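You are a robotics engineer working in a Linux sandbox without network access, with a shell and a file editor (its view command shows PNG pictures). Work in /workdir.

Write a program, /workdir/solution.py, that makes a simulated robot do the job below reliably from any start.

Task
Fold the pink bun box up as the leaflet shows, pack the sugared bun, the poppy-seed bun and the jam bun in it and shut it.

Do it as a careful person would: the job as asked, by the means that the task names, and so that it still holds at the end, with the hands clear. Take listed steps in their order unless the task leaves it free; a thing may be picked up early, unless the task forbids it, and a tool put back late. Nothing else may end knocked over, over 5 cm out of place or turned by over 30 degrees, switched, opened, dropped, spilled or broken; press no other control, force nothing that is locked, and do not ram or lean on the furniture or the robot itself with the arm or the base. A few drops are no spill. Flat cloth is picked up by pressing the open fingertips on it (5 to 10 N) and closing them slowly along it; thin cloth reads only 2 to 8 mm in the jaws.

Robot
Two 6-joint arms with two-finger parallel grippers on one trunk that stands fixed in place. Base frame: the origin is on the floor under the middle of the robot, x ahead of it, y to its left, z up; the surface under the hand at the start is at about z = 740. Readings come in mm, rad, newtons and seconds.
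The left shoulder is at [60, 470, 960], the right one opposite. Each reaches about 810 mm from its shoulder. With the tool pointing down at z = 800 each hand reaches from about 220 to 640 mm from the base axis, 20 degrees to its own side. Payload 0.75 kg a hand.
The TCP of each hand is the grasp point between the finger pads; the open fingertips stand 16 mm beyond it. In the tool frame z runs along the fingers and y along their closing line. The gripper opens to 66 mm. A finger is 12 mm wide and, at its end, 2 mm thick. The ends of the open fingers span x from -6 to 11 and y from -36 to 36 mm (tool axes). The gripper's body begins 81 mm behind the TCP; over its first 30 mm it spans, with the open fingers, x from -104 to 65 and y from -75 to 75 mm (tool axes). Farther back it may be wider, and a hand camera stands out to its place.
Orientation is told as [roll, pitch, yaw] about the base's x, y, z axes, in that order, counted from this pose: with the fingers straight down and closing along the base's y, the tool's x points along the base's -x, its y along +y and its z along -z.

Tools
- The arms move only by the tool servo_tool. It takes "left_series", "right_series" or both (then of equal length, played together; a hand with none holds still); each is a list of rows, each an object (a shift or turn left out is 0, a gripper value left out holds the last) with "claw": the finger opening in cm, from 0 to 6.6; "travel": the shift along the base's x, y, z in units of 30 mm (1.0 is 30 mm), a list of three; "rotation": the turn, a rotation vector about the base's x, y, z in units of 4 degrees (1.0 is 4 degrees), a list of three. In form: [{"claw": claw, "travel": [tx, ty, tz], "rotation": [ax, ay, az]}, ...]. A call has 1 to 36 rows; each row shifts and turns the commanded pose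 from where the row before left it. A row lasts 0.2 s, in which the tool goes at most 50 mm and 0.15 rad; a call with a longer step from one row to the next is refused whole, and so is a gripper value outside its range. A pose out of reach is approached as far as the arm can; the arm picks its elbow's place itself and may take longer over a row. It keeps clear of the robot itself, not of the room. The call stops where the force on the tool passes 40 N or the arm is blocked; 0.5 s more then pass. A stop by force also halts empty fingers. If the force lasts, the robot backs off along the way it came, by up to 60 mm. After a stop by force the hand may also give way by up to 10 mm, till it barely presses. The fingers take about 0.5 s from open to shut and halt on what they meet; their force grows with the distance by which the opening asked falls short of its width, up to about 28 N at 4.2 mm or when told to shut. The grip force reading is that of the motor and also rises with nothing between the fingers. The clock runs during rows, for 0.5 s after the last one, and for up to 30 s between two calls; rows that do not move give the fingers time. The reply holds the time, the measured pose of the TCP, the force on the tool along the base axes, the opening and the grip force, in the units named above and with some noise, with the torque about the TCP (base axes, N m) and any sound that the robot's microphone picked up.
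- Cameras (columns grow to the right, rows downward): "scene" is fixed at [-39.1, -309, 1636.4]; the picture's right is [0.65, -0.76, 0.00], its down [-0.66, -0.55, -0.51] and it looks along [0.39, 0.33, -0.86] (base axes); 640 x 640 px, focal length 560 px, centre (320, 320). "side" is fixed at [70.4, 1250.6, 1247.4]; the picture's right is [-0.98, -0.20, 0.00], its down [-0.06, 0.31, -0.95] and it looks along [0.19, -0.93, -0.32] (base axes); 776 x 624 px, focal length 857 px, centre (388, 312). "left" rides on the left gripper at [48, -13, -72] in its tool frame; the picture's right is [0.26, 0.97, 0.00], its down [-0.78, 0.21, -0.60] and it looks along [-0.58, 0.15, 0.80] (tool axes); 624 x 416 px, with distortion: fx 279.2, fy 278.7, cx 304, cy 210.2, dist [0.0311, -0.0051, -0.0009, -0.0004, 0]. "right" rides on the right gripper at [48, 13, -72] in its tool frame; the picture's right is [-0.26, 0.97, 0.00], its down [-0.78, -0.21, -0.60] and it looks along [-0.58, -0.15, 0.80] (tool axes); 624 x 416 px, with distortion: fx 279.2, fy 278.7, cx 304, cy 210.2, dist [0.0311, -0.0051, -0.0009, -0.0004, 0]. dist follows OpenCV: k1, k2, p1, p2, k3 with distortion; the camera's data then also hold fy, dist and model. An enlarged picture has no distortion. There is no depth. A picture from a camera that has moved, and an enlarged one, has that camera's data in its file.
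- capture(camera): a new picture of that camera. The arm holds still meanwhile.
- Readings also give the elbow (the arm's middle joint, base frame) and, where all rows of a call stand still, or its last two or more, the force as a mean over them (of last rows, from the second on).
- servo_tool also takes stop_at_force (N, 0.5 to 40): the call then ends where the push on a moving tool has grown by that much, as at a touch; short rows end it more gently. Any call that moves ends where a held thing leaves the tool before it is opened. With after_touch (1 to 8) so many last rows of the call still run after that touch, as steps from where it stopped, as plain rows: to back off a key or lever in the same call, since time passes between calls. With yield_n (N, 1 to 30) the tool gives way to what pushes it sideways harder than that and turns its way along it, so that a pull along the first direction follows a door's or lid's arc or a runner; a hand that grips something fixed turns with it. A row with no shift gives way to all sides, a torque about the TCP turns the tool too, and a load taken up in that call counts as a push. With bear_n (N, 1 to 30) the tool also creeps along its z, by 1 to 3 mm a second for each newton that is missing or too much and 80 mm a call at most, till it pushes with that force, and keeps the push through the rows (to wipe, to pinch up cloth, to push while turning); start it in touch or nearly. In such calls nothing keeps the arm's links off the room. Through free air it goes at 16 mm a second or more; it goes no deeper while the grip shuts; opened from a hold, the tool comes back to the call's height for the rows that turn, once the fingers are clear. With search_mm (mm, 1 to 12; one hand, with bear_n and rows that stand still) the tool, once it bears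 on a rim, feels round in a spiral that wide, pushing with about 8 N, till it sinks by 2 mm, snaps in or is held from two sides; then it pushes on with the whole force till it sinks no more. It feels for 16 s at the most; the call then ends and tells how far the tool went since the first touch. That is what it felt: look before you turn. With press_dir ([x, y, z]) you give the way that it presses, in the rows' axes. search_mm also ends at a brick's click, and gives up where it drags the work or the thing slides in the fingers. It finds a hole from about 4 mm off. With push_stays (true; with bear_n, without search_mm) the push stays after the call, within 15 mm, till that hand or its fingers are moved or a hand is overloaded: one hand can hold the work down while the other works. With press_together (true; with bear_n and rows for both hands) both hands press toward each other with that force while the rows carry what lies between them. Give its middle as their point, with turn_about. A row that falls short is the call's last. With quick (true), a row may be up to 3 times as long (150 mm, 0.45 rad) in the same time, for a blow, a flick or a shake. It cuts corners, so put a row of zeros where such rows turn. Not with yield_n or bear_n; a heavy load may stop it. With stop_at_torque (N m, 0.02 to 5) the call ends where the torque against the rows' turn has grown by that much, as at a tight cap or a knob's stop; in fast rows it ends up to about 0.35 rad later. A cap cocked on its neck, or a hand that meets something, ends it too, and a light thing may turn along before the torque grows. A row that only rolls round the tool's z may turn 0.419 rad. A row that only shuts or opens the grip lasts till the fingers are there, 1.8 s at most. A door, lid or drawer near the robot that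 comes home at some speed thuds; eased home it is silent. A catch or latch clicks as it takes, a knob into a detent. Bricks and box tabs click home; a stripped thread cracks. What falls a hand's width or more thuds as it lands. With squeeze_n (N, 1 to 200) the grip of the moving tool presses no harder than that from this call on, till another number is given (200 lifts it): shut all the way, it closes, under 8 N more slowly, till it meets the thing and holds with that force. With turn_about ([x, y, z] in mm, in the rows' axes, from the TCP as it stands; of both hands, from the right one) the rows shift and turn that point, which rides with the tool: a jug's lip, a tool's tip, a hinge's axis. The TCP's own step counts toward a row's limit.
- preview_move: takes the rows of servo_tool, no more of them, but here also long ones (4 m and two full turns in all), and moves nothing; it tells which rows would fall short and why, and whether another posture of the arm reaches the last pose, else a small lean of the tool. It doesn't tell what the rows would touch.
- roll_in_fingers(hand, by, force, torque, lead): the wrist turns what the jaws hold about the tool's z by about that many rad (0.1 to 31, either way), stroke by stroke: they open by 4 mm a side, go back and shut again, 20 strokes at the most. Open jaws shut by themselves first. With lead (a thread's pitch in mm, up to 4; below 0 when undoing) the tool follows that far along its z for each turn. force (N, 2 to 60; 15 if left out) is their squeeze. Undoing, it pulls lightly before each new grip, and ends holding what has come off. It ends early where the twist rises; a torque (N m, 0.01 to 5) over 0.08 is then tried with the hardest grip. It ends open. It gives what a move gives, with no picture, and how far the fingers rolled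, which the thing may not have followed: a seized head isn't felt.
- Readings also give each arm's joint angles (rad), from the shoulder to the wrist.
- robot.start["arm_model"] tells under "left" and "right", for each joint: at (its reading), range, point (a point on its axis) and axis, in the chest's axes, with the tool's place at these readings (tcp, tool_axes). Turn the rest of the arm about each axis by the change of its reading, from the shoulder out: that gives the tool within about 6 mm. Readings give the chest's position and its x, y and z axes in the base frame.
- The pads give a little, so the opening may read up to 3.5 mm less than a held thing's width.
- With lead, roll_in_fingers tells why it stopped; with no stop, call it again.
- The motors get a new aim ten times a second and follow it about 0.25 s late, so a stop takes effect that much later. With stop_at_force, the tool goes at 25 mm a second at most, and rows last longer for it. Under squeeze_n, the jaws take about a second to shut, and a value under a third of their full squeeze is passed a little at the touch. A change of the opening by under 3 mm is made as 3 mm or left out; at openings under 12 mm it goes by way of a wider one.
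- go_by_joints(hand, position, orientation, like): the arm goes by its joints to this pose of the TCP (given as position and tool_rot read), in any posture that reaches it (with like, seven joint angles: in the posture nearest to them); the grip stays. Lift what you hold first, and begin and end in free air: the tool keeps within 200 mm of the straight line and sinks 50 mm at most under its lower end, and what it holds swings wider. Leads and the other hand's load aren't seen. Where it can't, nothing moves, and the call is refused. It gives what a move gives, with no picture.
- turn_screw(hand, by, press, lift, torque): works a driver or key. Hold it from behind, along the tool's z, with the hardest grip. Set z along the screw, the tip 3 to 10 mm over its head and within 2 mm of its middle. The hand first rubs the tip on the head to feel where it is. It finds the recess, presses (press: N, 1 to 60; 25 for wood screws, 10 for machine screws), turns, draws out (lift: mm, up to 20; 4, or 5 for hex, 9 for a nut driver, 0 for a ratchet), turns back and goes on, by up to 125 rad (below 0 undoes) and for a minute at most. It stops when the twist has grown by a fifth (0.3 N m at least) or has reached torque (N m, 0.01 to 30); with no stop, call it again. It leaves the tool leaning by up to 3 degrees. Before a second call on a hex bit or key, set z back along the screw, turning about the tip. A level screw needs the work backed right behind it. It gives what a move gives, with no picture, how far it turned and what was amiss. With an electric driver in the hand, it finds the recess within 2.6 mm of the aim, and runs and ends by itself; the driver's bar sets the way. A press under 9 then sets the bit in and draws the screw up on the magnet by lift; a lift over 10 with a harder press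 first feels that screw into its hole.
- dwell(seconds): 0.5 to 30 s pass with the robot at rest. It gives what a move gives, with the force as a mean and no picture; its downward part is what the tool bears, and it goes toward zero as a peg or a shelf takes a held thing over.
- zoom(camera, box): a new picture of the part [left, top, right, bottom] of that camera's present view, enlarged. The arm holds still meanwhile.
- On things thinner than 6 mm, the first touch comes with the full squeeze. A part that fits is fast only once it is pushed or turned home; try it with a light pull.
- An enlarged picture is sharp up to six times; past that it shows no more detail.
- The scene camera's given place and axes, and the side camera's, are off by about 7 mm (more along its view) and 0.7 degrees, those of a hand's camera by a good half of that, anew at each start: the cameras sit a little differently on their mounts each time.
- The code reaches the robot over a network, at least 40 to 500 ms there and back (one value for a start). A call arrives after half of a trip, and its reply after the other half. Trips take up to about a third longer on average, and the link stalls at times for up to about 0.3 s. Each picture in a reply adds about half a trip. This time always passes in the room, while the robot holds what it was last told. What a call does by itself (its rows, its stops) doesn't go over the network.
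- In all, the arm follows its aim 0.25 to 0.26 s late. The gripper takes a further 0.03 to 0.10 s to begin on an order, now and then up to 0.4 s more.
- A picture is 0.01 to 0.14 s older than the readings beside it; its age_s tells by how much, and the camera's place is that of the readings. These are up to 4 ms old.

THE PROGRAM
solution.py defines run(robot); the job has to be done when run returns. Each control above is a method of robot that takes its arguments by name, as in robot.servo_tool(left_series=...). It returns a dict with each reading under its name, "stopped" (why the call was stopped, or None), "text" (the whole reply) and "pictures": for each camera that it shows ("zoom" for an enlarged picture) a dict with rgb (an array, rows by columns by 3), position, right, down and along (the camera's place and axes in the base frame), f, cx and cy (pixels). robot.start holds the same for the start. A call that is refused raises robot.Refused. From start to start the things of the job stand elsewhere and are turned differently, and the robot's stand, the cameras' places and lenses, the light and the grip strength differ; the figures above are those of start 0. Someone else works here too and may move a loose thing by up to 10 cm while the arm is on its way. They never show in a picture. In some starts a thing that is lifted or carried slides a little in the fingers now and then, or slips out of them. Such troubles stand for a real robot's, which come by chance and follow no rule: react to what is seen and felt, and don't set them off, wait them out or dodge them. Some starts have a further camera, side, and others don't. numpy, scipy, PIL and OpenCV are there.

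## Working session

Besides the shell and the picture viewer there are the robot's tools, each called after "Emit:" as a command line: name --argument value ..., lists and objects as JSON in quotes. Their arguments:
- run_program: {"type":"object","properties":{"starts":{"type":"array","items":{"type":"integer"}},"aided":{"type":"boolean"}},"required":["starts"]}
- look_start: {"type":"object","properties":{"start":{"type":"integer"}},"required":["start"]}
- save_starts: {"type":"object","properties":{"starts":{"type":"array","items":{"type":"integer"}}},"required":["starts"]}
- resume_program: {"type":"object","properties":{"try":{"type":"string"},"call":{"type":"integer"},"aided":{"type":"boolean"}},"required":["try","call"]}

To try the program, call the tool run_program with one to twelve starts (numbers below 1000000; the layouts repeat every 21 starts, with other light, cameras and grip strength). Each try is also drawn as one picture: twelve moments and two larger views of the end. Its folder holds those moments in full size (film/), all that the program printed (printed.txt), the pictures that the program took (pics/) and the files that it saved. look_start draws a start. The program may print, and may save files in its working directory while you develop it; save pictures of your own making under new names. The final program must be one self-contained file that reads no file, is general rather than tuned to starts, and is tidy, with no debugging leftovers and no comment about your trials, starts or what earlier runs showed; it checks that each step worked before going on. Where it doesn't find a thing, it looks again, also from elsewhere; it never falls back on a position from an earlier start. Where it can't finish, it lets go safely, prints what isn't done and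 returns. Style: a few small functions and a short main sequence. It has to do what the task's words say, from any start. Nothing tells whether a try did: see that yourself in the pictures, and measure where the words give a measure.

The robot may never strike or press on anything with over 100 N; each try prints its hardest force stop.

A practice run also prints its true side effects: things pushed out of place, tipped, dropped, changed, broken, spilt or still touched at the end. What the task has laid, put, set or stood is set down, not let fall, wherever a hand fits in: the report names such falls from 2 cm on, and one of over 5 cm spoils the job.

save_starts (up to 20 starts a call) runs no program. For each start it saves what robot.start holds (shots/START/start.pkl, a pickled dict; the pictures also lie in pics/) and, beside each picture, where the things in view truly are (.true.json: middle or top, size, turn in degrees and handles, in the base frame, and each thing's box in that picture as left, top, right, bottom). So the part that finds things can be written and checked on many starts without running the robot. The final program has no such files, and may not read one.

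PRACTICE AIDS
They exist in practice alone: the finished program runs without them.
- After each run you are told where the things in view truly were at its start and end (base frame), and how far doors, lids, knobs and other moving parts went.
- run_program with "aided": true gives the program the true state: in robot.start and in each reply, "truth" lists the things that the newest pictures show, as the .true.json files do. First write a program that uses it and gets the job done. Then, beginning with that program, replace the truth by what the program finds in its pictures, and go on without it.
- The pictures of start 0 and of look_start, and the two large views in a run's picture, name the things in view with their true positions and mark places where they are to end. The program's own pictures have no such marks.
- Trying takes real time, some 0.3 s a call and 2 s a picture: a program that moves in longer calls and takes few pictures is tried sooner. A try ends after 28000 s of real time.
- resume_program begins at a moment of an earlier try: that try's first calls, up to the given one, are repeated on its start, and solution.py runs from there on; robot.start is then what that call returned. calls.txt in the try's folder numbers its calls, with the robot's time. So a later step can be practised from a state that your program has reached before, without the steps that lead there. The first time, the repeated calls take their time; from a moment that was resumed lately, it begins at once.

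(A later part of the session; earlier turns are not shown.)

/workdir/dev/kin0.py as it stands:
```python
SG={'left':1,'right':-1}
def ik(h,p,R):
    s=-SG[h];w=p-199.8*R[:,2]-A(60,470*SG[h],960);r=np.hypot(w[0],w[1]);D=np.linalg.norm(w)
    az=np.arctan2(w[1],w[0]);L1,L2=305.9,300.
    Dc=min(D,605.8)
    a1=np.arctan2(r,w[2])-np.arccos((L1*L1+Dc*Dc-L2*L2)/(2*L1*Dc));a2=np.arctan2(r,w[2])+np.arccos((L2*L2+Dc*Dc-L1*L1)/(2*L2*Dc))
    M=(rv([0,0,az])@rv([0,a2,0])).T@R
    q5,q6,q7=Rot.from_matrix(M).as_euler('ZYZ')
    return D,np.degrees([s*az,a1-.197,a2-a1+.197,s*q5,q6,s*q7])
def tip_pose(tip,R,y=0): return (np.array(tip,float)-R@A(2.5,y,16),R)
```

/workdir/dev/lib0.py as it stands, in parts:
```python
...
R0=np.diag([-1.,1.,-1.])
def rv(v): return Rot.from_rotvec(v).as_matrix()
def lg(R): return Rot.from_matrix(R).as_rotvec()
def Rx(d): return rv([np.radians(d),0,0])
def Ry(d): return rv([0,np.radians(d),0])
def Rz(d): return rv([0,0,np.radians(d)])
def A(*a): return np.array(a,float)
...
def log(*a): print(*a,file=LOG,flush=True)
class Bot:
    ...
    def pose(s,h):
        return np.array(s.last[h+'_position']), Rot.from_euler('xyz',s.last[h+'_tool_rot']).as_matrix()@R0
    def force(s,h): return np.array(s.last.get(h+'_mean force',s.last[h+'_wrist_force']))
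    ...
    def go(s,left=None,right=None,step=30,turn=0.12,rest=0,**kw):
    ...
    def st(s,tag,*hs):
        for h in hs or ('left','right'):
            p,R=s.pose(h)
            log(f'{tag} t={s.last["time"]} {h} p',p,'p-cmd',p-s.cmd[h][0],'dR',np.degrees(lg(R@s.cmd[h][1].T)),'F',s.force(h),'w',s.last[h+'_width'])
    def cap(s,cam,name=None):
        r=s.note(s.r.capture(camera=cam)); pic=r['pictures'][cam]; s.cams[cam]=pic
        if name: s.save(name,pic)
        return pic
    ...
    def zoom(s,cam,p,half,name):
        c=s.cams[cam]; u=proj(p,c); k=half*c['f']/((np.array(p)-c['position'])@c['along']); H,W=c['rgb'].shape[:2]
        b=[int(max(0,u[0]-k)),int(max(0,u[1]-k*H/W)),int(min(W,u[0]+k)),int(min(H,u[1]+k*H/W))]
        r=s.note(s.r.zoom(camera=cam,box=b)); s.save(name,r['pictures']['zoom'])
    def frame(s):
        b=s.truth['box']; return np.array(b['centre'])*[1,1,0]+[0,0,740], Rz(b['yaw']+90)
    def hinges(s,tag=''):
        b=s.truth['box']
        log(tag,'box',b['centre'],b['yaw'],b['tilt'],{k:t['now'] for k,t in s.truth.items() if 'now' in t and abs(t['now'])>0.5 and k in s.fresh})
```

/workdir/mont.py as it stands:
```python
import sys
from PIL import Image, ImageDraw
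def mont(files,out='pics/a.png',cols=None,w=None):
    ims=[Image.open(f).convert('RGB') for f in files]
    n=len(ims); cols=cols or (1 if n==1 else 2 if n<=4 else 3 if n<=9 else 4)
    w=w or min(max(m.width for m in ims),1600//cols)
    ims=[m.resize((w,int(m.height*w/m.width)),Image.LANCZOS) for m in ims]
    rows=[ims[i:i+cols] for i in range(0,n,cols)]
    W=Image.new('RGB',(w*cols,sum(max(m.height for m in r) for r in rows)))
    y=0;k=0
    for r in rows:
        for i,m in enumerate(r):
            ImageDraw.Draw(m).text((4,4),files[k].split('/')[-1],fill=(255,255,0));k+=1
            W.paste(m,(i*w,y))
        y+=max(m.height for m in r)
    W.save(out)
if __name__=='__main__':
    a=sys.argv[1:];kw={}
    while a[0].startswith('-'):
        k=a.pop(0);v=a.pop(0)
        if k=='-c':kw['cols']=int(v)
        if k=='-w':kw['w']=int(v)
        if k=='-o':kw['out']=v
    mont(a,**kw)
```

```bash
cd /workdir; cat runs/005_start14/log.txt; python3 mont.py runs/005_start14/v*.png
```

```text
hover t=4.0 left p [288.7 342.2 845.1] p-cmd [ 1.8 -0.3  8.1] dR [-0.7 -0.2  0.3] F [ 1.4 -0.5  2.4] w 66.0
hover t=4.0 right p [325.   51.7 811.7] p-cmd [-1.6 -8.2 -2.8] dR [-1.  -0.2 -0.1] F [-3.8 -6.6  1.1] w 0.0
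9 t=7.0 left p [283.6 340.9 795.7] p-cmd [-3.3 -1.6  9.7] dR [-1.   0.4  0.5] F [-2.4 -0.4  3.3] w 66.0
9 t=7.0 right p [325.4  53.3 757. ] p-cmd [-1.2 -6.6 -0.5] dR [-0.7  0.  -0.6] F [-4. -6.  4.] w 0.0
6 t=8.1 left p [283.2 340.9 792.5] p-cmd [-3.7 -1.6  9.5] dR [-1.   0.4  0.5] F [-2.2 -0.2  3.5] w 66.0
6 t=8.1 right p [326.5  54.8 756.7] p-cmd [-0.1 -5.1  2.2] dR [-0.5 -0.1 -0.7] F [-4.2 -7.6  6.6] w 0.0
3 t=9.3 left p [284.3 341.1 789.5] p-cmd [-2.6 -1.4  9.5] dR [-1.   0.4  0.5] F [-2.4 -0.   3.1] w 66.0
3 t=9.3 right p [327.3  56.5 756.8] p-cmd [ 0.7 -3.4  5.3] dR [-0.2 -0.1 -0.8] F [-4.7 -7.7  8.7] w 0.0
0 t=10.5 left p [284.2 341.  786.7] p-cmd [-2.7 -1.5  9.7] dR [-1.   0.4  0.5] F [-1.9 -0.3  3.5] w 66.0
0 t=10.5 right p [328.   57.8 756.7] p-cmd [ 1.4 -2.1  8.2] dR [ 0.1 -0.4 -0.8] F [-3.9 -7.1 10.1] w 0.0
-3 t=11.6 left p [284.1 341.2 782.7] p-cmd [-2.8 -1.3  8.7] dR [-1.   0.4  0.5] F [-2.1 -0.7  3.4] w 66.0
-3 t=11.6 right p [328.2  58.3 756.6] p-cmd [ 1.6 -1.6 11.1] dR [ 0.4 -0.4 -0.8] F [-4.6 -8.1 12.4] w 0.0
-6 t=12.8 left p [284. 341. 780.] p-cmd [-2.9 -1.5  9. ] dR [-1.   0.4  0.5] F [-1.9 -0.3  3.8] w 66.0
-6 t=12.8 right p [329.2  59.9 756.7] p-cmd [ 2.6 -0.  14.2] dR [ 0.8 -0.6 -0.9] F [-4.3 -7.5 14. ] w 0.0
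-9 t=14.0 left p [284.6 341.3 776.9] p-cmd [-2.3 -1.2  8.9] dR [-1.1  0.4  0.7] F [-2.   0.3  3.5] w 66.0
-9 t=14.0 right p [330.   61.2 756.3] p-cmd [ 3.4  1.3 16.8] dR [ 1.1 -0.8 -0.9] F [-4.3 -7.9 15.9] w 0.0
-12 t=15.1 left p [284.8 341.3 776.9] p-cmd [-2.1 -1.2  8.9] dR [-1.1  0.4  0.7] F [-1.9  0.6  3.5] w 66.0
-12 t=15.1 right p [330.8  62.7 756.6] p-cmd [ 4.2  2.8 20.1] dR [ 1.4 -0.8 -1. ] F [-4.5 -8.8 18.6] w 0.0
-15 t=16.3 left p [284.9 341.3 776.8] p-cmd [-2.  -1.2  8.8] dR [-1.1  0.4  0.7] F [-1.7  0.6  3.6] w 66.0
-15 t=16.3 right p [332.1  65.4 756.5] p-cmd [ 5.5  5.5 23. ] dR [ 2.  -1.2 -1.1] F [-4.6 -9.2 20.5] w 0.0
-18 t=17.5 left p [285.1 341.3 776.8] p-cmd [-1.8 -1.2  8.8] dR [-1.1  0.4  0.7] F [-1.7  0.7  2.9] w 66.0
-18 t=17.5 right p [332.6  66.1 756.6] p-cmd [ 6.   6.2 26.1] dR [ 2.2 -1.3 -1.2] F [-3.  -6.3 20.8] w 0.0
-21 t=18.6 left p [285.4 341.1 776.5] p-cmd [-1.5 -1.4  8.5] dR [-1.1  0.4  0.7] F [-1.7  0.7  3.6] w 66.0
-21 t=18.6 right p [333.   66.6 756.5] p-cmd [ 6.4  6.7 29. ] dR [ 2.4 -1.4 -1.1] F [ -5.1 -10.8  23.6] w 0.0
250 t=20.5 left p [285.6 335.9 776.9] p-cmd [-2.  -1.7  5.9] dR [-1.1  0.5  0.5] F [-0.2  1.2 -3.2] w 66.0
 box [326.0, 110.0, 741.0] -82.0 0 {}
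245 t=21.6 left p [286.7 332.2 776.9] p-cmd [-1.6 -0.4  5.9] dR [-0.9  0.5  0.8] F [-0.4  2.2 -3.4] w 66.0
 box [326.0, 110.0, 741.0] -82.0 0 {}
240 t=22.8 left p [290.7 332.1 776.7] p-cmd [1.7 4.4 5.7] dR [-0.9  0.4  2. ] F [-1.5  8.5  1.9] w 66.0
 box [326.0, 110.0, 741.0] -82.0 0 {}
235 t=24.0 left p [294.2 332.1 776.7] p-cmd [4.5 9.4 5.7] dR [-0.5  0.2  2.9] F [-2.5 14.1  3. ] w 66.0
 box [326.0, 110.0, 741.0] -82.0 0 {}
230 t=25.1 left p [298.2 332.  776.7] p-cmd [ 7.8 14.2  5.7] dR [-0.2 -0.   4.1] F [-3.6 19.9  6.2] w 66.0
 box [326.0, 110.0, 741.0] -82.0 0 {}
STOP stopped in row 3 (right hand): the force on the tool passed its limit at 40 N (the readings are from after the stop); the commanded pose is now the measured one
225 t=26.6 left p [299.4 330.9 776.9] p-cmd [0. 0. 0.] dR [0. 0. 0.] F [-4.7 24.8  9.6] w 66.0
 box [328.0, 109.0, 741.0] -83.0 0 {}
STOP stopped in row 3 (left hand): the force on the tool passed its limit at 40 N (the readings are from after the stop); the commanded pose is now the measured one
220 t=27.7 left p [301.  325.4 776.9] p-cmd [0. 0. 0.] dR [0. 0. 0.] F [-6.2 20.  22.8] w 65.7
 box [330.0, 103.0, 741.0] -82.0 0 {}
STOP stopped in row 3 (left hand): the force on the tool passed its limit at 40 N (the readings are from after the stop); the commanded pose is now the measured one
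215 t=29.1 left p [300.2 319.4 776.9] p-cmd [0. 0. 0.] dR [0. 0. 0.] F [-2.5 11.7 15.2] w 65.7
 box [332.0, 97.0, 741.0] -82.0 0 {}
STOP stopped in row 3 (left hand): the force on the tool passed its limit at 46 N (the readings are from after the stop); the commanded pose is now the measured one
210 t=30.2 left p [301.5 316.5 776.8] p-cmd [0. 0. 0.] dR [0. 0. 0.] F [-11.4  26.8  26.9] w 65.7
 box [333.0, 87.0, 741.0] -81.0 0 {}
1 t=32.8 left p [292.3 299.4 777.7] p-cmd [-1.1  3.4 -3.3] dR [0.4 0.5 0.5] F [ 0.1  1.2 -4.2] w 66.0
 box [335.0, 80.0, 741.0] -80.0 0 {}
2 t=34.4 left p [295.3 297.2 789.1] p-cmd [ 1.6  3.2 -1.9] dR [0.4 0.2 0.6] F [ 2.2  0.7 -5.3] w 66.0
 box [335.0, 80.0, 741.0] -80.0 0 {}
3 t=36.1 left p [295.3 295.8 798.5] p-cmd [ 1.3  3.8 -2.5] dR [0.4 0.2 0.7] F [ 2.4  0.5 -4.9] w 66.0
 box [335.0, 80.0, 741.0] -80.0 0 {}
4 t=37.8 left p [295.5 293.4 808.2] p-cmd [ 1.2  3.4 -2.8] dR [0.4 0.2 0.5] F [ 2.9  0.4 -5. ] w 66.0
 box [335.0, 80.0, 741.0] -80.0 0 {}
5 t=39.4 left p [296.2 291.3 817.7] p-cmd [ 1.7  3.2 -3.3] dR [0.4 0.2 0.6] F [ 2.7  0.7 -5. ] w 66.0
 box [335.0, 80.0, 741.0] -80.0 0 {}
```

View /workdir/pics/a.png

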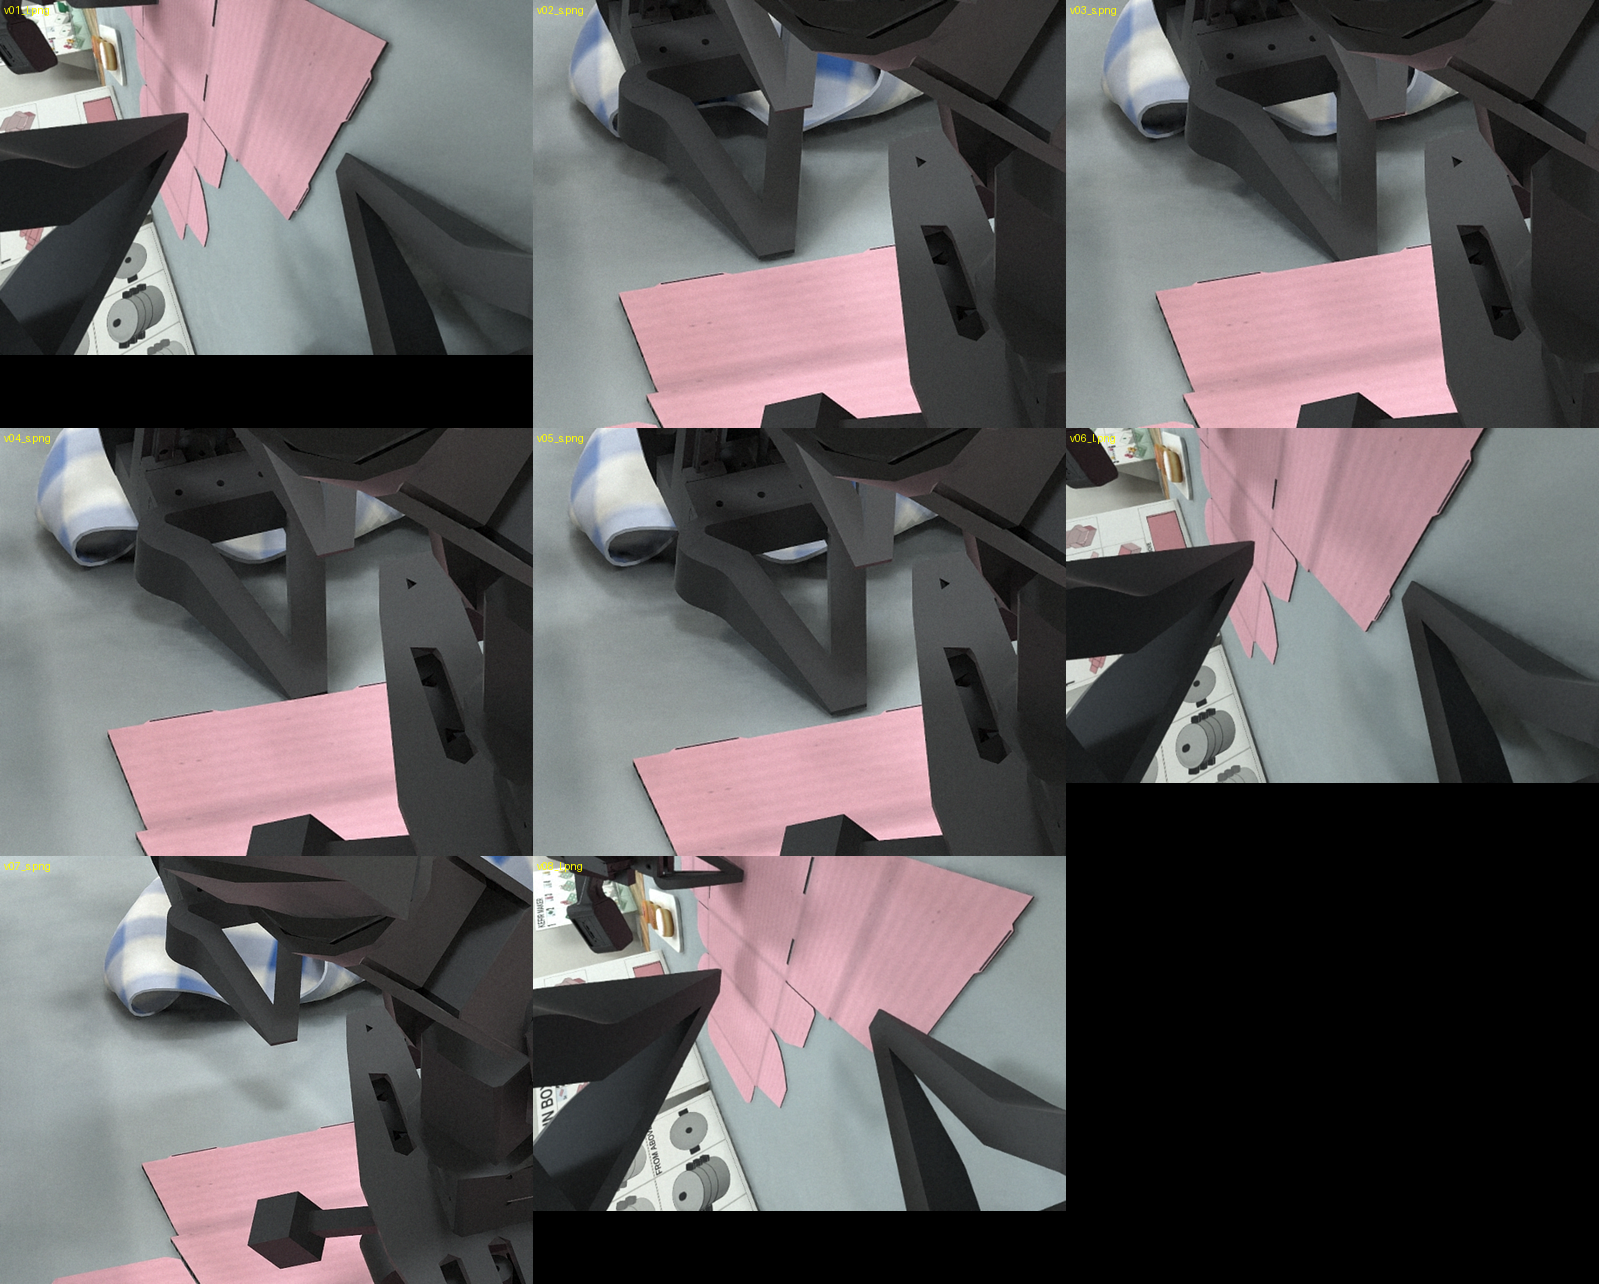

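```bash
cd /workdir; cat >> dev/lib0.py <<'E'
def seek(B,tol=1.0,n=5,step=30,**T):
    B.go(step=step,**T)
    for i in range(n):
        nx={}
        for h,w in T.items():
            w=w[-1] if isinstance(w,list) else w
            p,R=B.pose(h);e=w[0]-p;a=lg(w[1]@R.T)
            if np.linalg.norm(e)>tol or np.linalg.norm(a)>0.02: nx[h]=(B.cmd[h][0]+e,rv(a)@B.cmd[h][1])
        if not nx: break
        B.go(**nx)
def shift(B,h,d,**kw): return B.go(**{h:(B.cmd[h][0]+d,B.cmd[h][1])},**kw)
def press(B,h,lag,d=A(0,0,-1),stp=3,hold=None):
    d=d/np.linalg.norm(d);e=0;p0=B.pose(h)[0];moved=False;tot=0
    for i in range(30):
        p=B.pose(h)[0]
        side=(p0-p)-d*((p0-p)@d)
        shift(B,h,d*stp+(side*0.7 if hold else 0));m=(B.pose(h)[0]-p)@d;tot+=stp
        if m>0.5*stp: moved=True;e=0
        elif moved or tot>15: e+=stp-m
        if e>=lag: break
def tip(B,h,y=0):
    p,R=B.pose(h);return p+R@A(2.5,y,16)
E
cat > dev/e3.py <<'E'
def run(robot):
    B=Bot(robot); o,F=B.frame()
    P=lambda u,v,z:o+F@A(u,v,z)
    RR=F@Rx(25)@Rz(90)@R0
    B.go(right=(*tip_pose(P(0,-50,60),RR),66),left=(*tip_pose(P(0,255,90),F@R0,34),66))
    seek(B,right=tip_pose(P(0,-50,15),RR)); press(B,'right',18,hold=True); B.st('hold','right');B.hinges()
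    for name,tl in (('t62',62),('t30',30),('t0',0)):
        o,F=B.frame()
        RL=F@Rx(-tl)@R0
        B.go(left=tip_pose(P(0,250,40),RL,34))
        seek(B,left=tip_pose(P(0,243,12),RL,34)); press(B,'left',3); B.st(name+' down','left')
        press(B,'left',4,F@A(0,-1,0),2); B.st(name+' edge','left'); log('tip',F.T@(tip(B,'left',34)-o))
        B.zoom('side',P(0,235,20),70,name)
        c0=B.cmd['left'][0]
        for z in (8,14,20,30,40,55,70,85):
            zz=max(0,z-10); dv=125-np.sqrt(125**2-zz**2)
            B.go(left=(c0+F@A(0,-dv*1.2,z),RL),step=5); log(z,'tip',F.T@(tip(B,'left',34)-o),'F',B.force('left')); B.hinges()
            if z==30:
                B.zoom('side',P(0,235,20),70,name); B.cap('scene');B.cap('side')
                if B.truth['left outer wall']['now']+B.truth['left inner wall']['now']<3: break
        B.zoom('side',P(0,200,40),120,name)
        shift(B,'left',F@A(0,50,0));B.hinges('released')
E
cat dev/lib0.py dev/kin0.py dev/e3.py > solution.py
```

```text
(no output)
```

Emit:
run_program --starts '[14]' --aided true

```text
start 14: the program ran to its end; ended at 118 s after 150 calls; force stops 2, the hardest at 48 N; side effects: bb box is still touched; picture: runs/006_start14/film.png
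truly, at the start (base frame, mm): pink bun box middle [319.0, 96.0, 741.0], turned -82.0 degrees; sugared bun middle [524.0, -184.0, 762.0], turned 21.0 degrees; pink bun box inside top [323.0, 96.0, 742.0], turned -82.0 degrees; poppy-seed bun middle [554.0, -263.0, 762.0], turned 91.0 degrees; jam bun middle [584.0, -342.0, 762.0], turned 161.0 degrees; pink bun box back wall middle [402.0, 108.0, 741.0], turned to -0.0 degrees (shut 90.0, open 0.0); bun platter middle [554.0, -263.0, 745.0], turned -159.0 degrees; pink bun box front wall middle [235.0, 84.0, 741.0], turned to 0.0 degrees (shut 90.0, open 0.0); pink bun box left outer wall middle [299.0, 232.0, 741.0], turned to -0.0 degrees (shut 90.0, open 0.0); pink bun box left back ear middle [383.0, 233.0, 741.0], turned to 0.0 degrees (shut 90.0, open 0.0); pink bun box right outer wall middle [338.0, -40.0, 741.0], turned to -0.0 degrees (shut 90.0, open 0.0); pink bun box right back ear middle [418.0, -18.0, 741.0], turned to 0.0 degrees (shut 90.0, open 0.0); pink bun box lid middle [485.0, 119.0, 741.0], turned to -0.0 degrees (shut 90.0, open 0.0); pink bun box left front ear middle [219.0, 210.0, 741.0], turned to -0.0 degrees (shut 90.0, open 0.0); pink bun box left wall top middle [295.0, 264.0, 741.0], turned to 0.0 degrees (shut 90.0, open 0.0); pink bun box right front ear middle [254.0, -41.0, 741.0], turned to -0.0 degrees (shut 90.0, open 0.0)
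truly, at the end (base frame, mm): pink bun box middle [345.0, 9.0, 741.0], turned -79.0 degrees; sugared bun middle [524.0, -184.0, 762.0], turned 21.0 degrees; pink bun box inside top [349.0, 10.0, 742.0], turned -79.0 degrees; poppy-seed bun middle [554.0, -263.0, 762.0], turned 91.0 degrees; jam bun middle [584.0, -342.0, 762.0], turned 161.0 degrees; pink bun box left inner wall middle [308.0, 209.0, 741.0], turned to 0.1 degrees (shut 90.0, open 0.0); pink bun box front wall middle [262.0, -6.0, 741.0], turned to 0.1 degrees (shut 90.0, open 0.0); pink bun box left wall top middle [314.0, 177.0, 741.0], turned to -0.1 degrees (shut 90.0, open 0.0); pink bun box left outer wall middle [320.0, 144.0, 741.0], turned to 0.0 degrees (shut 90.0, open 0.0); pink bun box back wall middle [428.0, 25.0, 741.0], turned to -0.0 degrees (shut 90.0, open 0.0); pink bun box left front ear middle [241.0, 119.0, 741.0], turned to 0.0 degrees (shut 90.0, open 0.0); pink bun box left back ear middle [404.0, 149.0, 741.0], turned to 0.0 degrees (shut 90.0, open 0.0); pink bun box right outer wall middle [370.0, -126.0, 741.0], turned to 0.0 degrees (shut 90.0, open 0.0); pink bun box right front ear middle [287.0, -131.0, 741.0], turned to 0.0 degrees (shut 90.0, open 0.0); pink bun box lid middle [510.0, 40.0, 741.0], turned to 0.0 degrees (shut 90.0, open 0.0); pink bun box right back ear middle [450.0, -101.0, 741.0], turned to 0.0 degrees (shut 90.0, open 0.0)
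truly, parts that move: pink bun box back wall turns from 90 (shut) to 0 (open) degrees: -0 at the start, -0 to -0 on the way, -0 at the end; pink bun box front wall turns from 90 (shut) to 0 (open) degrees: 0 at the start, 0 to 0.1 on the way, 0.1 at the end; pink bun box left outer wall turns from 90 (shut) to 0 (open) degrees: -0 at the start, -0 to 3.2 on the way, 0 at the end; pink bun box left back ear turns from 90 (shut) to 0 (open) degrees: 0 at the start, 0 to 0 on the way, 0 at the end; pink bun box right outer wall turns from 90 (shut) to 0 (open) degrees: -0 at the start, -0 to -0 on the way, 0 at the end; pink bun box right back ear turns from 90 (shut) to 0 (open) degrees: 0 at the start, 0 to 0 on the way, 0 at the end; pink bun box lid turns from 90 (shut) to 0 (open) degrees: -0 at the start, -0 to -0 on the way, 0 at the end; pink bun box left front ear turns from 90 (shut) to 0 (open) degrees: -0 at the start, -0 to -0 on the way, 0 at the end
```

```bash
cd /workdir; cat > last.sh <<'E'
#!/bin/bash
d=$(ls -d runs/* | sort | tail -1); echo $d; cat $d/log.txt; tail -n 12 $d/printed.txt | cut -c1-300
ls $d/v*.png >/dev/null 2>&1 && python3 mont.py "$@" $d/v*.png
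E
chmod +x last.sh; ./last.sh
```

```text
runs/006_start14
hold t=16.9 right p [328.1  45.7 761.9] p-cmd [ 5.3  5.2 16.5] dR [ 2.   0.7 -0.7] F [ 2.   2.8 14.5] w 66.0
 box [320.0, 98.0, 741.0] -82.0 0 {}
t62 down t=29.6 left p [287.3 337.5 776.8] p-cmd [-2.5 -0.3 13.9] dR [-1.8  0.1  1.2] F [-4.6  6.8 20.1] w 63.9
STOP stopped in row 1 (left hand): the force on the tool passed its limit at 45 N (the readings are from after the stop); the commanded pose is now the measured one
t62 edge t=52.9 left p [298.  293.7 777.6] p-cmd [3.1 5.9 0.3] dR [ 0.3 -0.1  1.3] F [-2.5  6.4  5.2] w 65.4
tip [  2.7 198.    0.1]
8 tip [ -0.9 196.3   3.7] F [-1.8  3.9 -3.6]
 box [325.0, 65.0, 741.0] -81.0 0 {'left outer wall': 0.8, 'left wall top': 0.6, 'left inner wall': 0.6}
14 tip [  0.6 194.1  10.7] F [ 2.4  1.1 -4.8]
 box [325.0, 64.0, 741.0] -82.0 0 {'left wall top': 1.2, 'left inner wall': 1.1}
20 tip [  0.9 193.6  16.9] F [ 2.  -0.1 -5.9]
 box [325.0, 64.0, 741.0] -82.0 0 {'left wall top': 1.2, 'left inner wall': 1.1}
30 tip [  2.2 192.5  26.3] F [ 2.   0.4 -5. ]
 box [325.0, 64.0, 741.0] -82.0 0 {'left wall top': 1.2, 'left inner wall': 1.1}
released box [325.0, 64.0, 741.0] -82.0 0 {'left wall top': 1.2, 'left inner wall': 1.1}
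t30 down t=66.9 left p [298.6 282.2 770.1] p-cmd [-1.3  3.1  4.2] dR [ 0.  -0.2 -0.4] F [-12.2  14.6  31.7] w 65.7
STOP stopped in row 1 (left hand): the force on the tool passed its limit at 48 N (the readings are from after the stop); the commanded pose is now the measured one
t30 edge t=74.8 left p [300.2 281.6 770.2] p-cmd [-0.4 15.1  0. ] dR [0.7 0.6 1.8] F [-14.5  21.9  26. ] w 66.0
tip [  2.3 240.4  -0.6]
8 tip [ -0.9 230.5   2.3] F [-0.7  1.2 -4. ]
 box [325.0, 63.0, 741.0] -81.0 0 {'left outer wall': 0.7, 'left wall top': 1.1, 'left inner wall': 1.1}
14 tip [ -0.4 229.8   8.5] F [-0.4  0.9 -3.9]
 box [325.0, 62.0, 741.0] -81.0 0 {'left outer wall': 3.2, 'left wall top': 1.5, 'left inner wall': 1.3}
20 tip [ -1.1 228.7  15.1] F [-0.2  0.1 -3.3]
 box [326.0, 62.0, 741.0] -81.0 0 {'left wall top': 1.1, 'left inner wall': 1.2}
30 tip [ -0.8 227.5  24.1] F [-0.5  1.7 -3.3]
 box [326.0, 62.0, 741.0] -81.0 0 {'left wall top': 1.1, 'left inner wall': 1.2}
released box [326.0, 62.0, 741.0] -81.0 0 {'left wall top': 1.1, 'left inner wall': 1.2}
t0 down t=89.0 left p [297.7 267.2 756.9] p-cmd [-0.   1.3  6.6] dR [-0.  -0.2 -0.3] F [-7.4  6.5 22.2] w 65.1
t0 edge t=112.0 left p [315.6 213.  757. ] p-cmd [8.5 6.3 6.7] dR [-0.3 -0.8  0.7] F [-2.9 10.3 17.8] w 64.8
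tip [ 10.5 184.5   0.4]
8 tip [  6.1 183.4   2.1] F [-1.3  4.   3.1]
 box [346.0, 8.0, 741.0] -80.0 0 {}
14 tip [  3.2 184.1   2.5] F [ 1.1 -0.4 -2. ]
 box [346.0, 9.0, 741.0] -80.0 0 {}
20 tip [  0.5 184.9   6.6] F [-0.6  0.8 -3.5]
 box [345.0, 9.0, 741.0] -79.0 0 {}
30 tip [  0.2 184.4  16.8] F [ 1.2  0.1 -4.4]
 box [345.0, 9.0, 741.0] -79.0 0 {}
released box [345.0, 9.0, 741.0] -79.0 0 {}
```

View /workdir/pics/a.png

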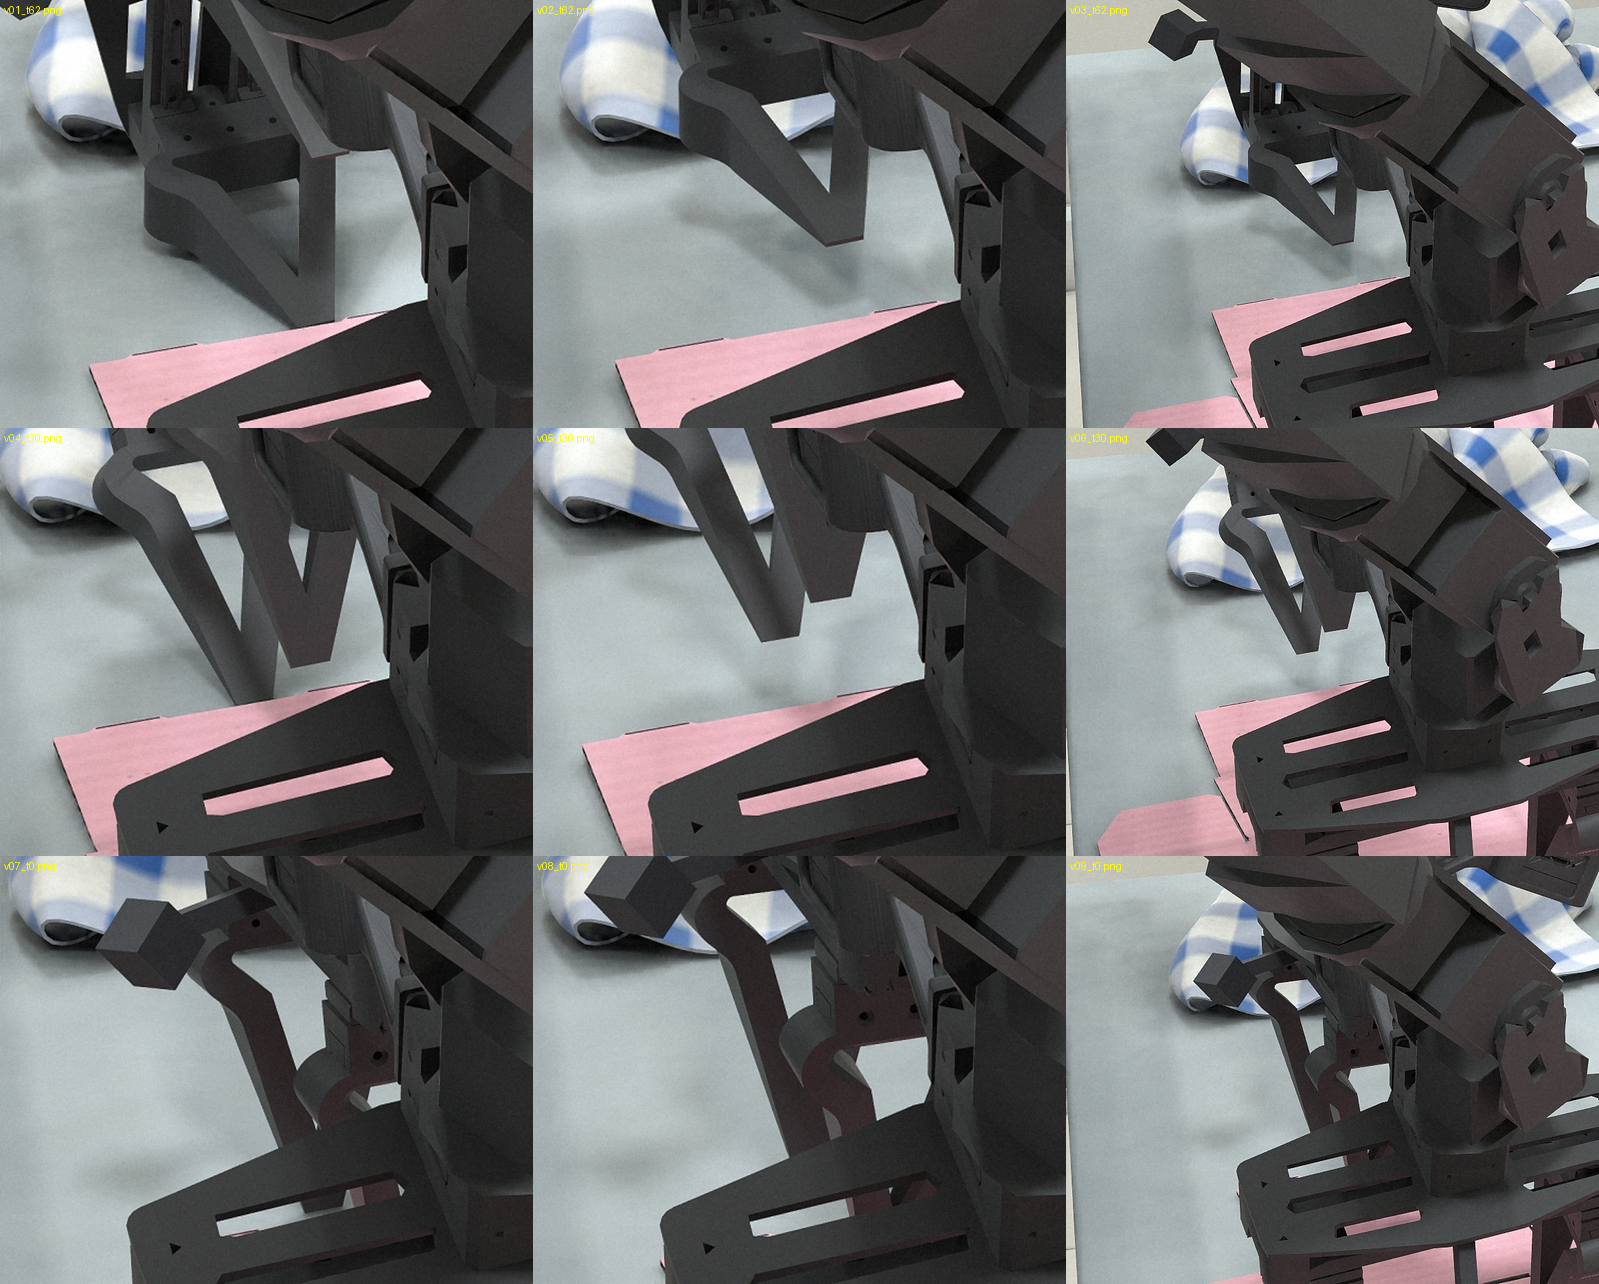

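```bash
cd /workdir; cat > dev/e4.py <<'E'
def run(robot):
    B=Bot(robot); o,F=B.frame(); rng=np.random.default_rng(1); data=[]
    park={h:(A(330,380*SG[h],980),R0) for h in SG}
    B.go(**park)
    B.zoom('scene',o+F@A(80,0,0),290,'all')
    for h,sg in SG.items():
        k=0
        while k<22:
            tl=rng.uniform(0,55);az=rng.uniform(-50,50)+(-sg*70);yaw=rng.uniform(-90,90)
            R=Rz(az)@Ry(-tl)@Rz(-az)@Rz(yaw)@R0
            p=A(rng.uniform(270,400),o[1]+sg*rng.uniform(-60,180),rng.uniform(830,930))
            D,q=ik(h,p,R)
            if D>590 or D<250 or q[4]<25 or q[4]>115 or abs(q[3])>100 or abs(q[5])>150: continue
            if min((p+R@A(x,y,z))[2] for x,y,z in ((-104,0,-81),(65,0,-70),(0,75,-81),(0,-75,-81),(0,36,16),(0,-36,16)))<775: continue
            w=p-200*R[:,2]
            if w[0]<200 or w[0]>480: continue
            cam=p+R@A(48,0,-72);d=R@A(-.45,0,.9)
            if d[2]>-.3: continue
            hit=F.T@(cam+d*(740-cam[2])/d[2]-o)
            if not(-90<hit[0]<200 and abs(hit[1])<180): continue
            k+=1
            for j,(pp,RR) in enumerate([(p,R),(p+rng.normal(0,12,3),rv(rng.normal(0,.05,3))@R),(p,R)]):
                q0=B.last[h+'_joint angles']
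                r=B.go(**{h:(pp,RR)},rest=3,step=45,turn=.14)
                data.append(dict(h=h,cmd=B.cmd[h],q0=q0,r={k:v for k,v in r.items() if k.startswith(h) or k=='text'}))
                if np.linalg.norm(B.pose(h)[0]-pp)>25 or 'short' in r['text']: log(r['text'][:300]); B.cmd[h]=B.pose(h); data.pop()
            B.cap(h,h)
        B.go(**{h:park[h]})
    pickle.dump(data,open('data.pkl','wb'))
E
cat dev/lib0.py dev/kin0.py dev/e4.py > solution.py
```

```text
(no output)
```

Emit:
run_program --starts '[14,13,7]' --aided true

```text
start 14: the program ran to its end; ended at 258 s after 180 calls; force stops 0; side effects: none; picture: runs/007_start14/film.png
truly, at the start (base frame, mm): pink bun box middle [319.0, 96.0, 741.0], turned -82.0 degrees; sugared bun middle [524.0, -184.0, 762.0], turned 21.0 degrees; pink bun box inside top [323.0, 96.0, 742.0], turned -82.0 degrees; poppy-seed bun middle [554.0, -263.0, 762.0], turned 91.0 degrees; jam bun middle [584.0, -342.0, 762.0], turned 161.0 degrees; pink bun box back wall middle [402.0, 108.0, 741.0], turned to -0.0 degrees (shut 90.0, open 0.0); bun platter middle [554.0, -263.0, 745.0], turned -159.0 degrees; pink bun box front wall middle [235.0, 84.0, 741.0], turned to 0.0 degrees (shut 90.0, open 0.0); pink bun box left outer wall middle [299.0, 232.0, 741.0], turned to -0.0 degrees (shut 90.0, open 0.0); pink bun box left back ear middle [383.0, 233.0, 741.0], turned to 0.0 degrees (shut 90.0, open 0.0); pink bun box right outer wall middle [338.0, -40.0, 741.0], turned to -0.0 degrees (shut 90.0, open 0.0); pink bun box right back ear middle [418.0, -18.0, 741.0], turned to 0.0 degrees (shut 90.0, open 0.0); pink bun box lid middle [485.0, 119.0, 741.0], turned to -0.0 degrees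 (shut 90.0, open 0.0); pink bun box left front ear middle [219.0, 210.0, 741.0], turned to -0.0 degrees (shut 90.0, open 0.0); pink bun box left wall top middle [295.0, 264.0, 741.0], turned to 0.0 degrees (shut 90.0, open 0.0); pink bun box right front ear middle [254.0, -41.0, 741.0], turned to -0.0 degrees (shut 90.0, open 0.0)
truly, at the end (base frame, mm): pink bun box middle [319.0, 96.0, 741.0], turned -82.0 degrees; sugared bun middle [524.0, -184.0, 762.0], turned 21.0 degrees; pink bun box inside top [323.0, 96.0, 742.0], turned -82.0 degrees; poppy-seed bun middle [554.0, -263.0, 762.0], turned 91.0 degrees; jam bun middle [584.0, -342.0, 762.0], turned 161.0 degrees; pink bun box left inner wall middle [290.0, 297.0, 741.0], turned to 0.0 degrees (shut 90.0, open 0.0); checked towel middle [369.0, 522.0, 760.0], its own corners [[339.0, 591.0, 741.0], [463.0, 541.0, 741.0], [485.0, 447.0, 741.0], [266.0, 502.0, 742.0]], 22% lying open; pink bun box left wall top middle [295.0, 264.0, 741.0], turned to 0.0 degrees (shut 90.0, open 0.0); pink bun box left outer wall middle [299.0, 232.0, 741.0], turned to -0.0 degrees (shut 90.0, open 0.0); pink bun box left back ear middle [383.0, 233.0, 741.0], turned to 0.0 degrees (shut 90.0, open 0.0); pink bun box left lid wing middle [469.0, 239.0, 741.0], turned to 0.0 degrees (shut 90.0, open 0.0); pink bun box left front ear middle [219.0, 210.0, 741.0], turned to -0.0 degrees (shut 90.0, open 0.0); kefir jar lid middle [420.0, -582.0, 747.0], turned 90.0 degrees; bun platter middle [554.0, -263.0, 745.0], turned -159.0 degrees; kefir jar lid middle [502.0, -582.0, 747.0], turned 90.0 degrees; pink bun box right inner wall middle [347.0, -105.0, 741.0], turned to 0.0 degrees (shut 90.0, open 0.0)
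truly, parts that move: pink bun box back wall turns from 90 (shut) to 0 (open) degrees: -0 at the start, -0 to -0 on the way, -0 at the end; pink bun box front wall turns from 90 (shut) to 0 (open) degrees: 0 at the start, 0 to 0 on the way, 0 at the end; pink bun box left outer wall turns from 90 (shut) to 0 (open) degrees: -0 at the start, -0 to -0 on the way, -0 at the end; pink bun box left back ear turns from 90 (shut) to 0 (open) degrees: 0 at the start, 0 to 0 on the way, 0 at the end; pink bun box right outer wall turns from 90 (shut) to 0 (open) degrees: -0 at the start, -0 to -0 on the way, -0 at the end; pink bun box right back ear turns from 90 (shut) to 0 (open) degrees: 0 at the start, 0 to 0 on the way, 0 at the end; pink bun box lid turns from 90 (shut) to 0 (open) degrees: -0 at the start, -0 to -0 on the way, -0 at the end; pink bun box left front ear turns from 90 (shut) to 0 (open) degrees: -0 at the start, -0 to -0 on the way, -0 at the end

start 13: the program ran to its end; ended at 271 s after 180 calls; force stops 0; side effects: none; picture: runs/007_start13/film.png
truly, at the start (base frame, mm): pink bun box middle [340.0, 68.0, 741.0], turned -75.0 degrees; sugared bun middle [525.0, -277.0, 762.0], turned -173.0 degrees; pink bun box inside top [344.0, 69.0, 742.0], turned -75.0 degrees; poppy-seed bun middle [515.0, -193.0, 762.0], turned -103.0 degrees; jam bun middle [504.0, -109.0, 762.0], turned -33.0 degrees; pink bun box right inner wall middle [393.0, -128.0, 741.0], turned to 0.0 degrees (shut 90.0, open 0.0); pink bun box left outer wall middle [305.0, 200.0, 741.0], turned to -0.0 degrees (shut 90.0, open 0.0); pink bun box right wall top middle [385.0, -96.0, 741.0], turned to 0.0 degrees (shut 90.0, open 0.0); pink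 bun box back wall middle [422.0, 90.0, 741.0], turned to -0.0 degrees (shut 90.0, open 0.0); pink bun box left back ear middle [387.0, 212.0, 741.0], turned to 0.0 degrees (shut 90.0, open 0.0); pink bun box front wall middle [259.0, 46.0, 741.0], turned to 0.0 degrees (shut 90.0, open 0.0); pink bun box left wall top middle [296.0, 232.0, 741.0], turned to 0.0 degrees (shut 90.0, open 0.0); pink bun box left front ear middle [227.0, 169.0, 741.0], turned to -0.0 degrees (shut 90.0, open 0.0); pink bun box right outer wall middle [376.0, -64.0, 741.0], turned to -0.0 degrees (shut 90.0, open 0.0); bun platter middle [515.0, -193.0, 745.0], turned 7.0 degrees; pink bun box right front ear middle [293.0, -76.0, 741.0], turned to -0.0 degrees (shut 90.0, open 0.0)
truly, at the end (base frame, mm): pink bun box middle [340.0, 68.0, 741.0], turned -75.0 degrees; sugared bun middle [525.0, -277.0, 762.0], turned -173.0 degrees; pink bun box inside top [344.0, 69.0, 742.0], turned -75.0 degrees; poppy-seed bun middle [515.0, -193.0, 762.0], turned -103.0 degrees; jam bun middle [504.0, -109.0, 762.0], turned -33.0 degrees; pink bun box left inner wall middle [287.0, 264.0, 741.0], turned to 0.0 degrees (shut 90.0, open 0.0); pink bun box left wall top middle [296.0, 232.0, 741.0], turned to 0.0 degrees (shut 90.0, open 0.0); kefir jar lid middle [420.0, -532.0, 747.0], turned 90.0 degrees; checked towel middle [369.0, 572.0, 760.0], its own corners [[339.0, 641.0, 741.0], [463.0, 591.0, 741.0], [485.0, 497.0, 741.0], [266.0, 552.0, 742.0]], 22% lying open; pink bun box left back ear middle [387.0, 212.0, 741.0], turned to 0.0 degrees (shut 90.0, open 0.0); pink bun box left outer wall middle [305.0, 200.0, 741.0], turned to -0.0 degrees (shut 90.0, open 0.0); pink bun box left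 lid wing middle [472.0, 229.0, 741.0], turned to 0.0 degrees (shut 90.0, open 0.0); kefir jar lid middle [502.0, -532.0, 747.0], turned 90.0 degrees; pink bun box left front ear middle [227.0, 169.0, 741.0], turned to -0.0 degrees (shut 90.0, open 0.0); kefir jar lid middle [420.0, -610.0, 747.0], turned 90.0 degrees; pink bun box right inner wall middle [393.0, -128.0, 741.0], turned to 0.0 degrees (shut 90.0, open 0.0)
truly, parts that move: pink bun box right inner wall turns from 90 (shut) to 0 (open) degrees: 0 at the start, 0 to 0 on the way, 0 at the end; pink bun box left outer wall turns from 90 (shut) to 0 (open) degrees: -0 at the start, -0 to -0 on the way, -0 at the end; pink bun box right wall top turns from 90 (shut) to 0 (open) degrees: 0 at the start, 0 to 0 on the way, 0 at the end; pink bun box back wall turns from 90 (shut) to 0 (open) degrees: -0 at the start, -0 to -0 on the way, -0 at the end; pink bun box left back ear turns from 90 (shut) to 0 (open) degrees: 0 at the start, 0 to 0 on the way, 0 at the end; pink bun box front wall turns from 90 (shut) to 0 (open) degrees: 0 at the start, 0 to 0 on the way, 0 at the end; pink bun box left wall top turns from 90 (shut) to 0 (open) degrees: 0 at the start, 0 to 0 on the way, 0 at the end; pink bun box left front ear turns from 90 (shut) to 0 (open) degrees: -0 at the start, -0 to -0 on the way, -0 at the end

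start 7: the program ran to its end; ended at 287 s after 180 calls; force stops 0; side effects: none; picture: runs/007_start7/film.png
truly, at the start (base frame, mm): pink bun box middle [310.0, 30.0, 741.0], turned -107.0 degrees; sugared bun middle [401.0, -179.0, 763.0], turned 73.0 degrees; pink bun box inside top [314.0, 29.0, 742.0], turned -107.0 degrees; poppy-seed bun middle [482.0, -203.0, 763.0], turned 143.0 degrees; jam bun middle [563.0, -228.0, 763.0], turned -147.0 degrees; pink bun box front wall middle [229.0, 55.0, 741.0], turned to 0.0 degrees (shut 90.0, open 0.0); pink bun box right back ear middle [351.0, -116.0, 741.0], turned to -0.0 degrees (shut 90.0, open 0.0); bun platter middle [482.0, -203.0, 746.0], turned -107.0 degrees; pink bun box right lid wing middle [435.0, -136.0, 741.0], turned to -0.1 degrees (shut 90.0, open 0.0); pink bun box right inner wall middle [249.0, -164.0, 741.0], turned to -0.0 degrees (shut 90.0, open 0.0); pink bun box right wall top middle [259.0, -133.0, 741.0], turned to -0.0 degrees (shut 90.0, open 0.0); pink bun box back wall middle [391.0, 5.0, 741.0], turned to 0.0 degrees (shut 90.0, open 0.0); pink bun box right outer wall middle [269.0, -101.0, 741.0], turned to 0.0 degrees (shut 90.0, open 0.0); pink bun box left front ear middle [268.0, 176.0, 741.0], turned to 0.0 degrees (shut 90.0, open 0.0); pink bun box left outer wall middle [351.0, 161.0, 741.0], turned to -0.0 degrees (shut 90.0, open 0.0); pink bun box right front ear middle [193.0, -67.0, 741.0], turned to 0.0 degrees (shut 90.0, open 0.0)
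truly, at the end (base frame, mm): pink bun box middle [310.0, 30.0, 741.0], turned -107.0 degrees; sugared bun middle [401.0, -179.0, 763.0], turned 73.0 degrees; pink bun box inside top [314.0, 29.0, 742.0], turned -107.0 degrees; poppy-seed bun middle [482.0, -203.0, 763.0], turned 143.0 degrees; jam bun middle [563.0, -228.0, 763.0], turned -147.0 degrees; kefir jar lid middle [370.0, -532.0, 747.0], turned 90.0 degrees; pink bun box left inner wall middle [370.0, 224.0, 741.0], turned to -0.0 degrees (shut 90.0, open 0.0); checked towel middle [319.0, 572.0, 760.0], its own corners [[288.0, 641.0, 741.0], [412.0, 592.0, 741.0], [434.0, 497.0, 741.0], [216.0, 552.0, 742.0]], 22% lying open; kefir jar lid middle [452.0, -532.0, 747.0], turned 90.0 degrees; pink bun box left wall top middle [360.0, 192.0, 741.0], turned to -0.0 degrees (shut 90.0, open 0.0); pink bun box left front ear middle [268.0, 176.0, 741.0], turned to 0.0 degrees (shut 90.0, open 0.0); pink bun box left outer wall middle [351.0, 161.0, 741.0], turned to -0.0 degrees (shut 90.0, open 0.0); bun platter middle [482.0, -203.0, 746.0], turned -107.0 degrees; pink bun box right inner wall middle [249.0, -164.0, 741.0], turned to -0.0 degrees (shut 90.0, open 0.0); kefir jar lid middle [370.0, -610.0, 747.0], turned 90.0 degrees; pink bun box right wall top middle [259.0, -133.0, 741.0], turned to -0.0 degrees (shut 90.0, open 0.0)
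truly, parts that move: pink bun box front wall turns from 90 (shut) to 0 (open) degrees: 0 at the start, 0 to 0 on the way, 0 at the end; pink bun box right back ear turns from 90 (shut) to 0 (open) degrees: -0 at the start, -0 to -0 on the way, -0 at the end; pink bun box right lid wing turns from 90 (shut) to 0 (open) degrees: -0.1 at the start, -0.1 to -0.1 on the way, -0.1 at the end; pink bun box right inner wall turns from 90 (shut) to 0 (open) degrees: -0 at the start, -0 to -0 on the way, -0 at the end; pink bun box right wall top turns from 90 (shut) to 0 (open) degrees: -0 at the start, -0 to -0 on the way, -0 at the end; pink bun box back wall turns from 90 (shut) to 0 (open) degrees: 0 at the start, 0 to 0 on the way, 0 at the end; pink bun box right outer wall turns from 90 (shut) to 0 (open) degrees: 0 at the start, 0 to 0 on the way, 0 at the end; pink bun box left front ear turns from 90 (shut) to 0 (open) degrees: 0 at the start, 0 to 0 on the way, 0 at the end
```

```bash
cd /workdir; ls runs; head -c 1500 runs/00[789]*/log.txt
```

```text
002_start0
003_start0
004_start14
005_start14
006_start14
007_start13
007_start14
007_start7
==> runs/007_start13/log.txt <==

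==> runs/007_start14/log.txt <==

==> runs/007_start7/log.txt <==
```

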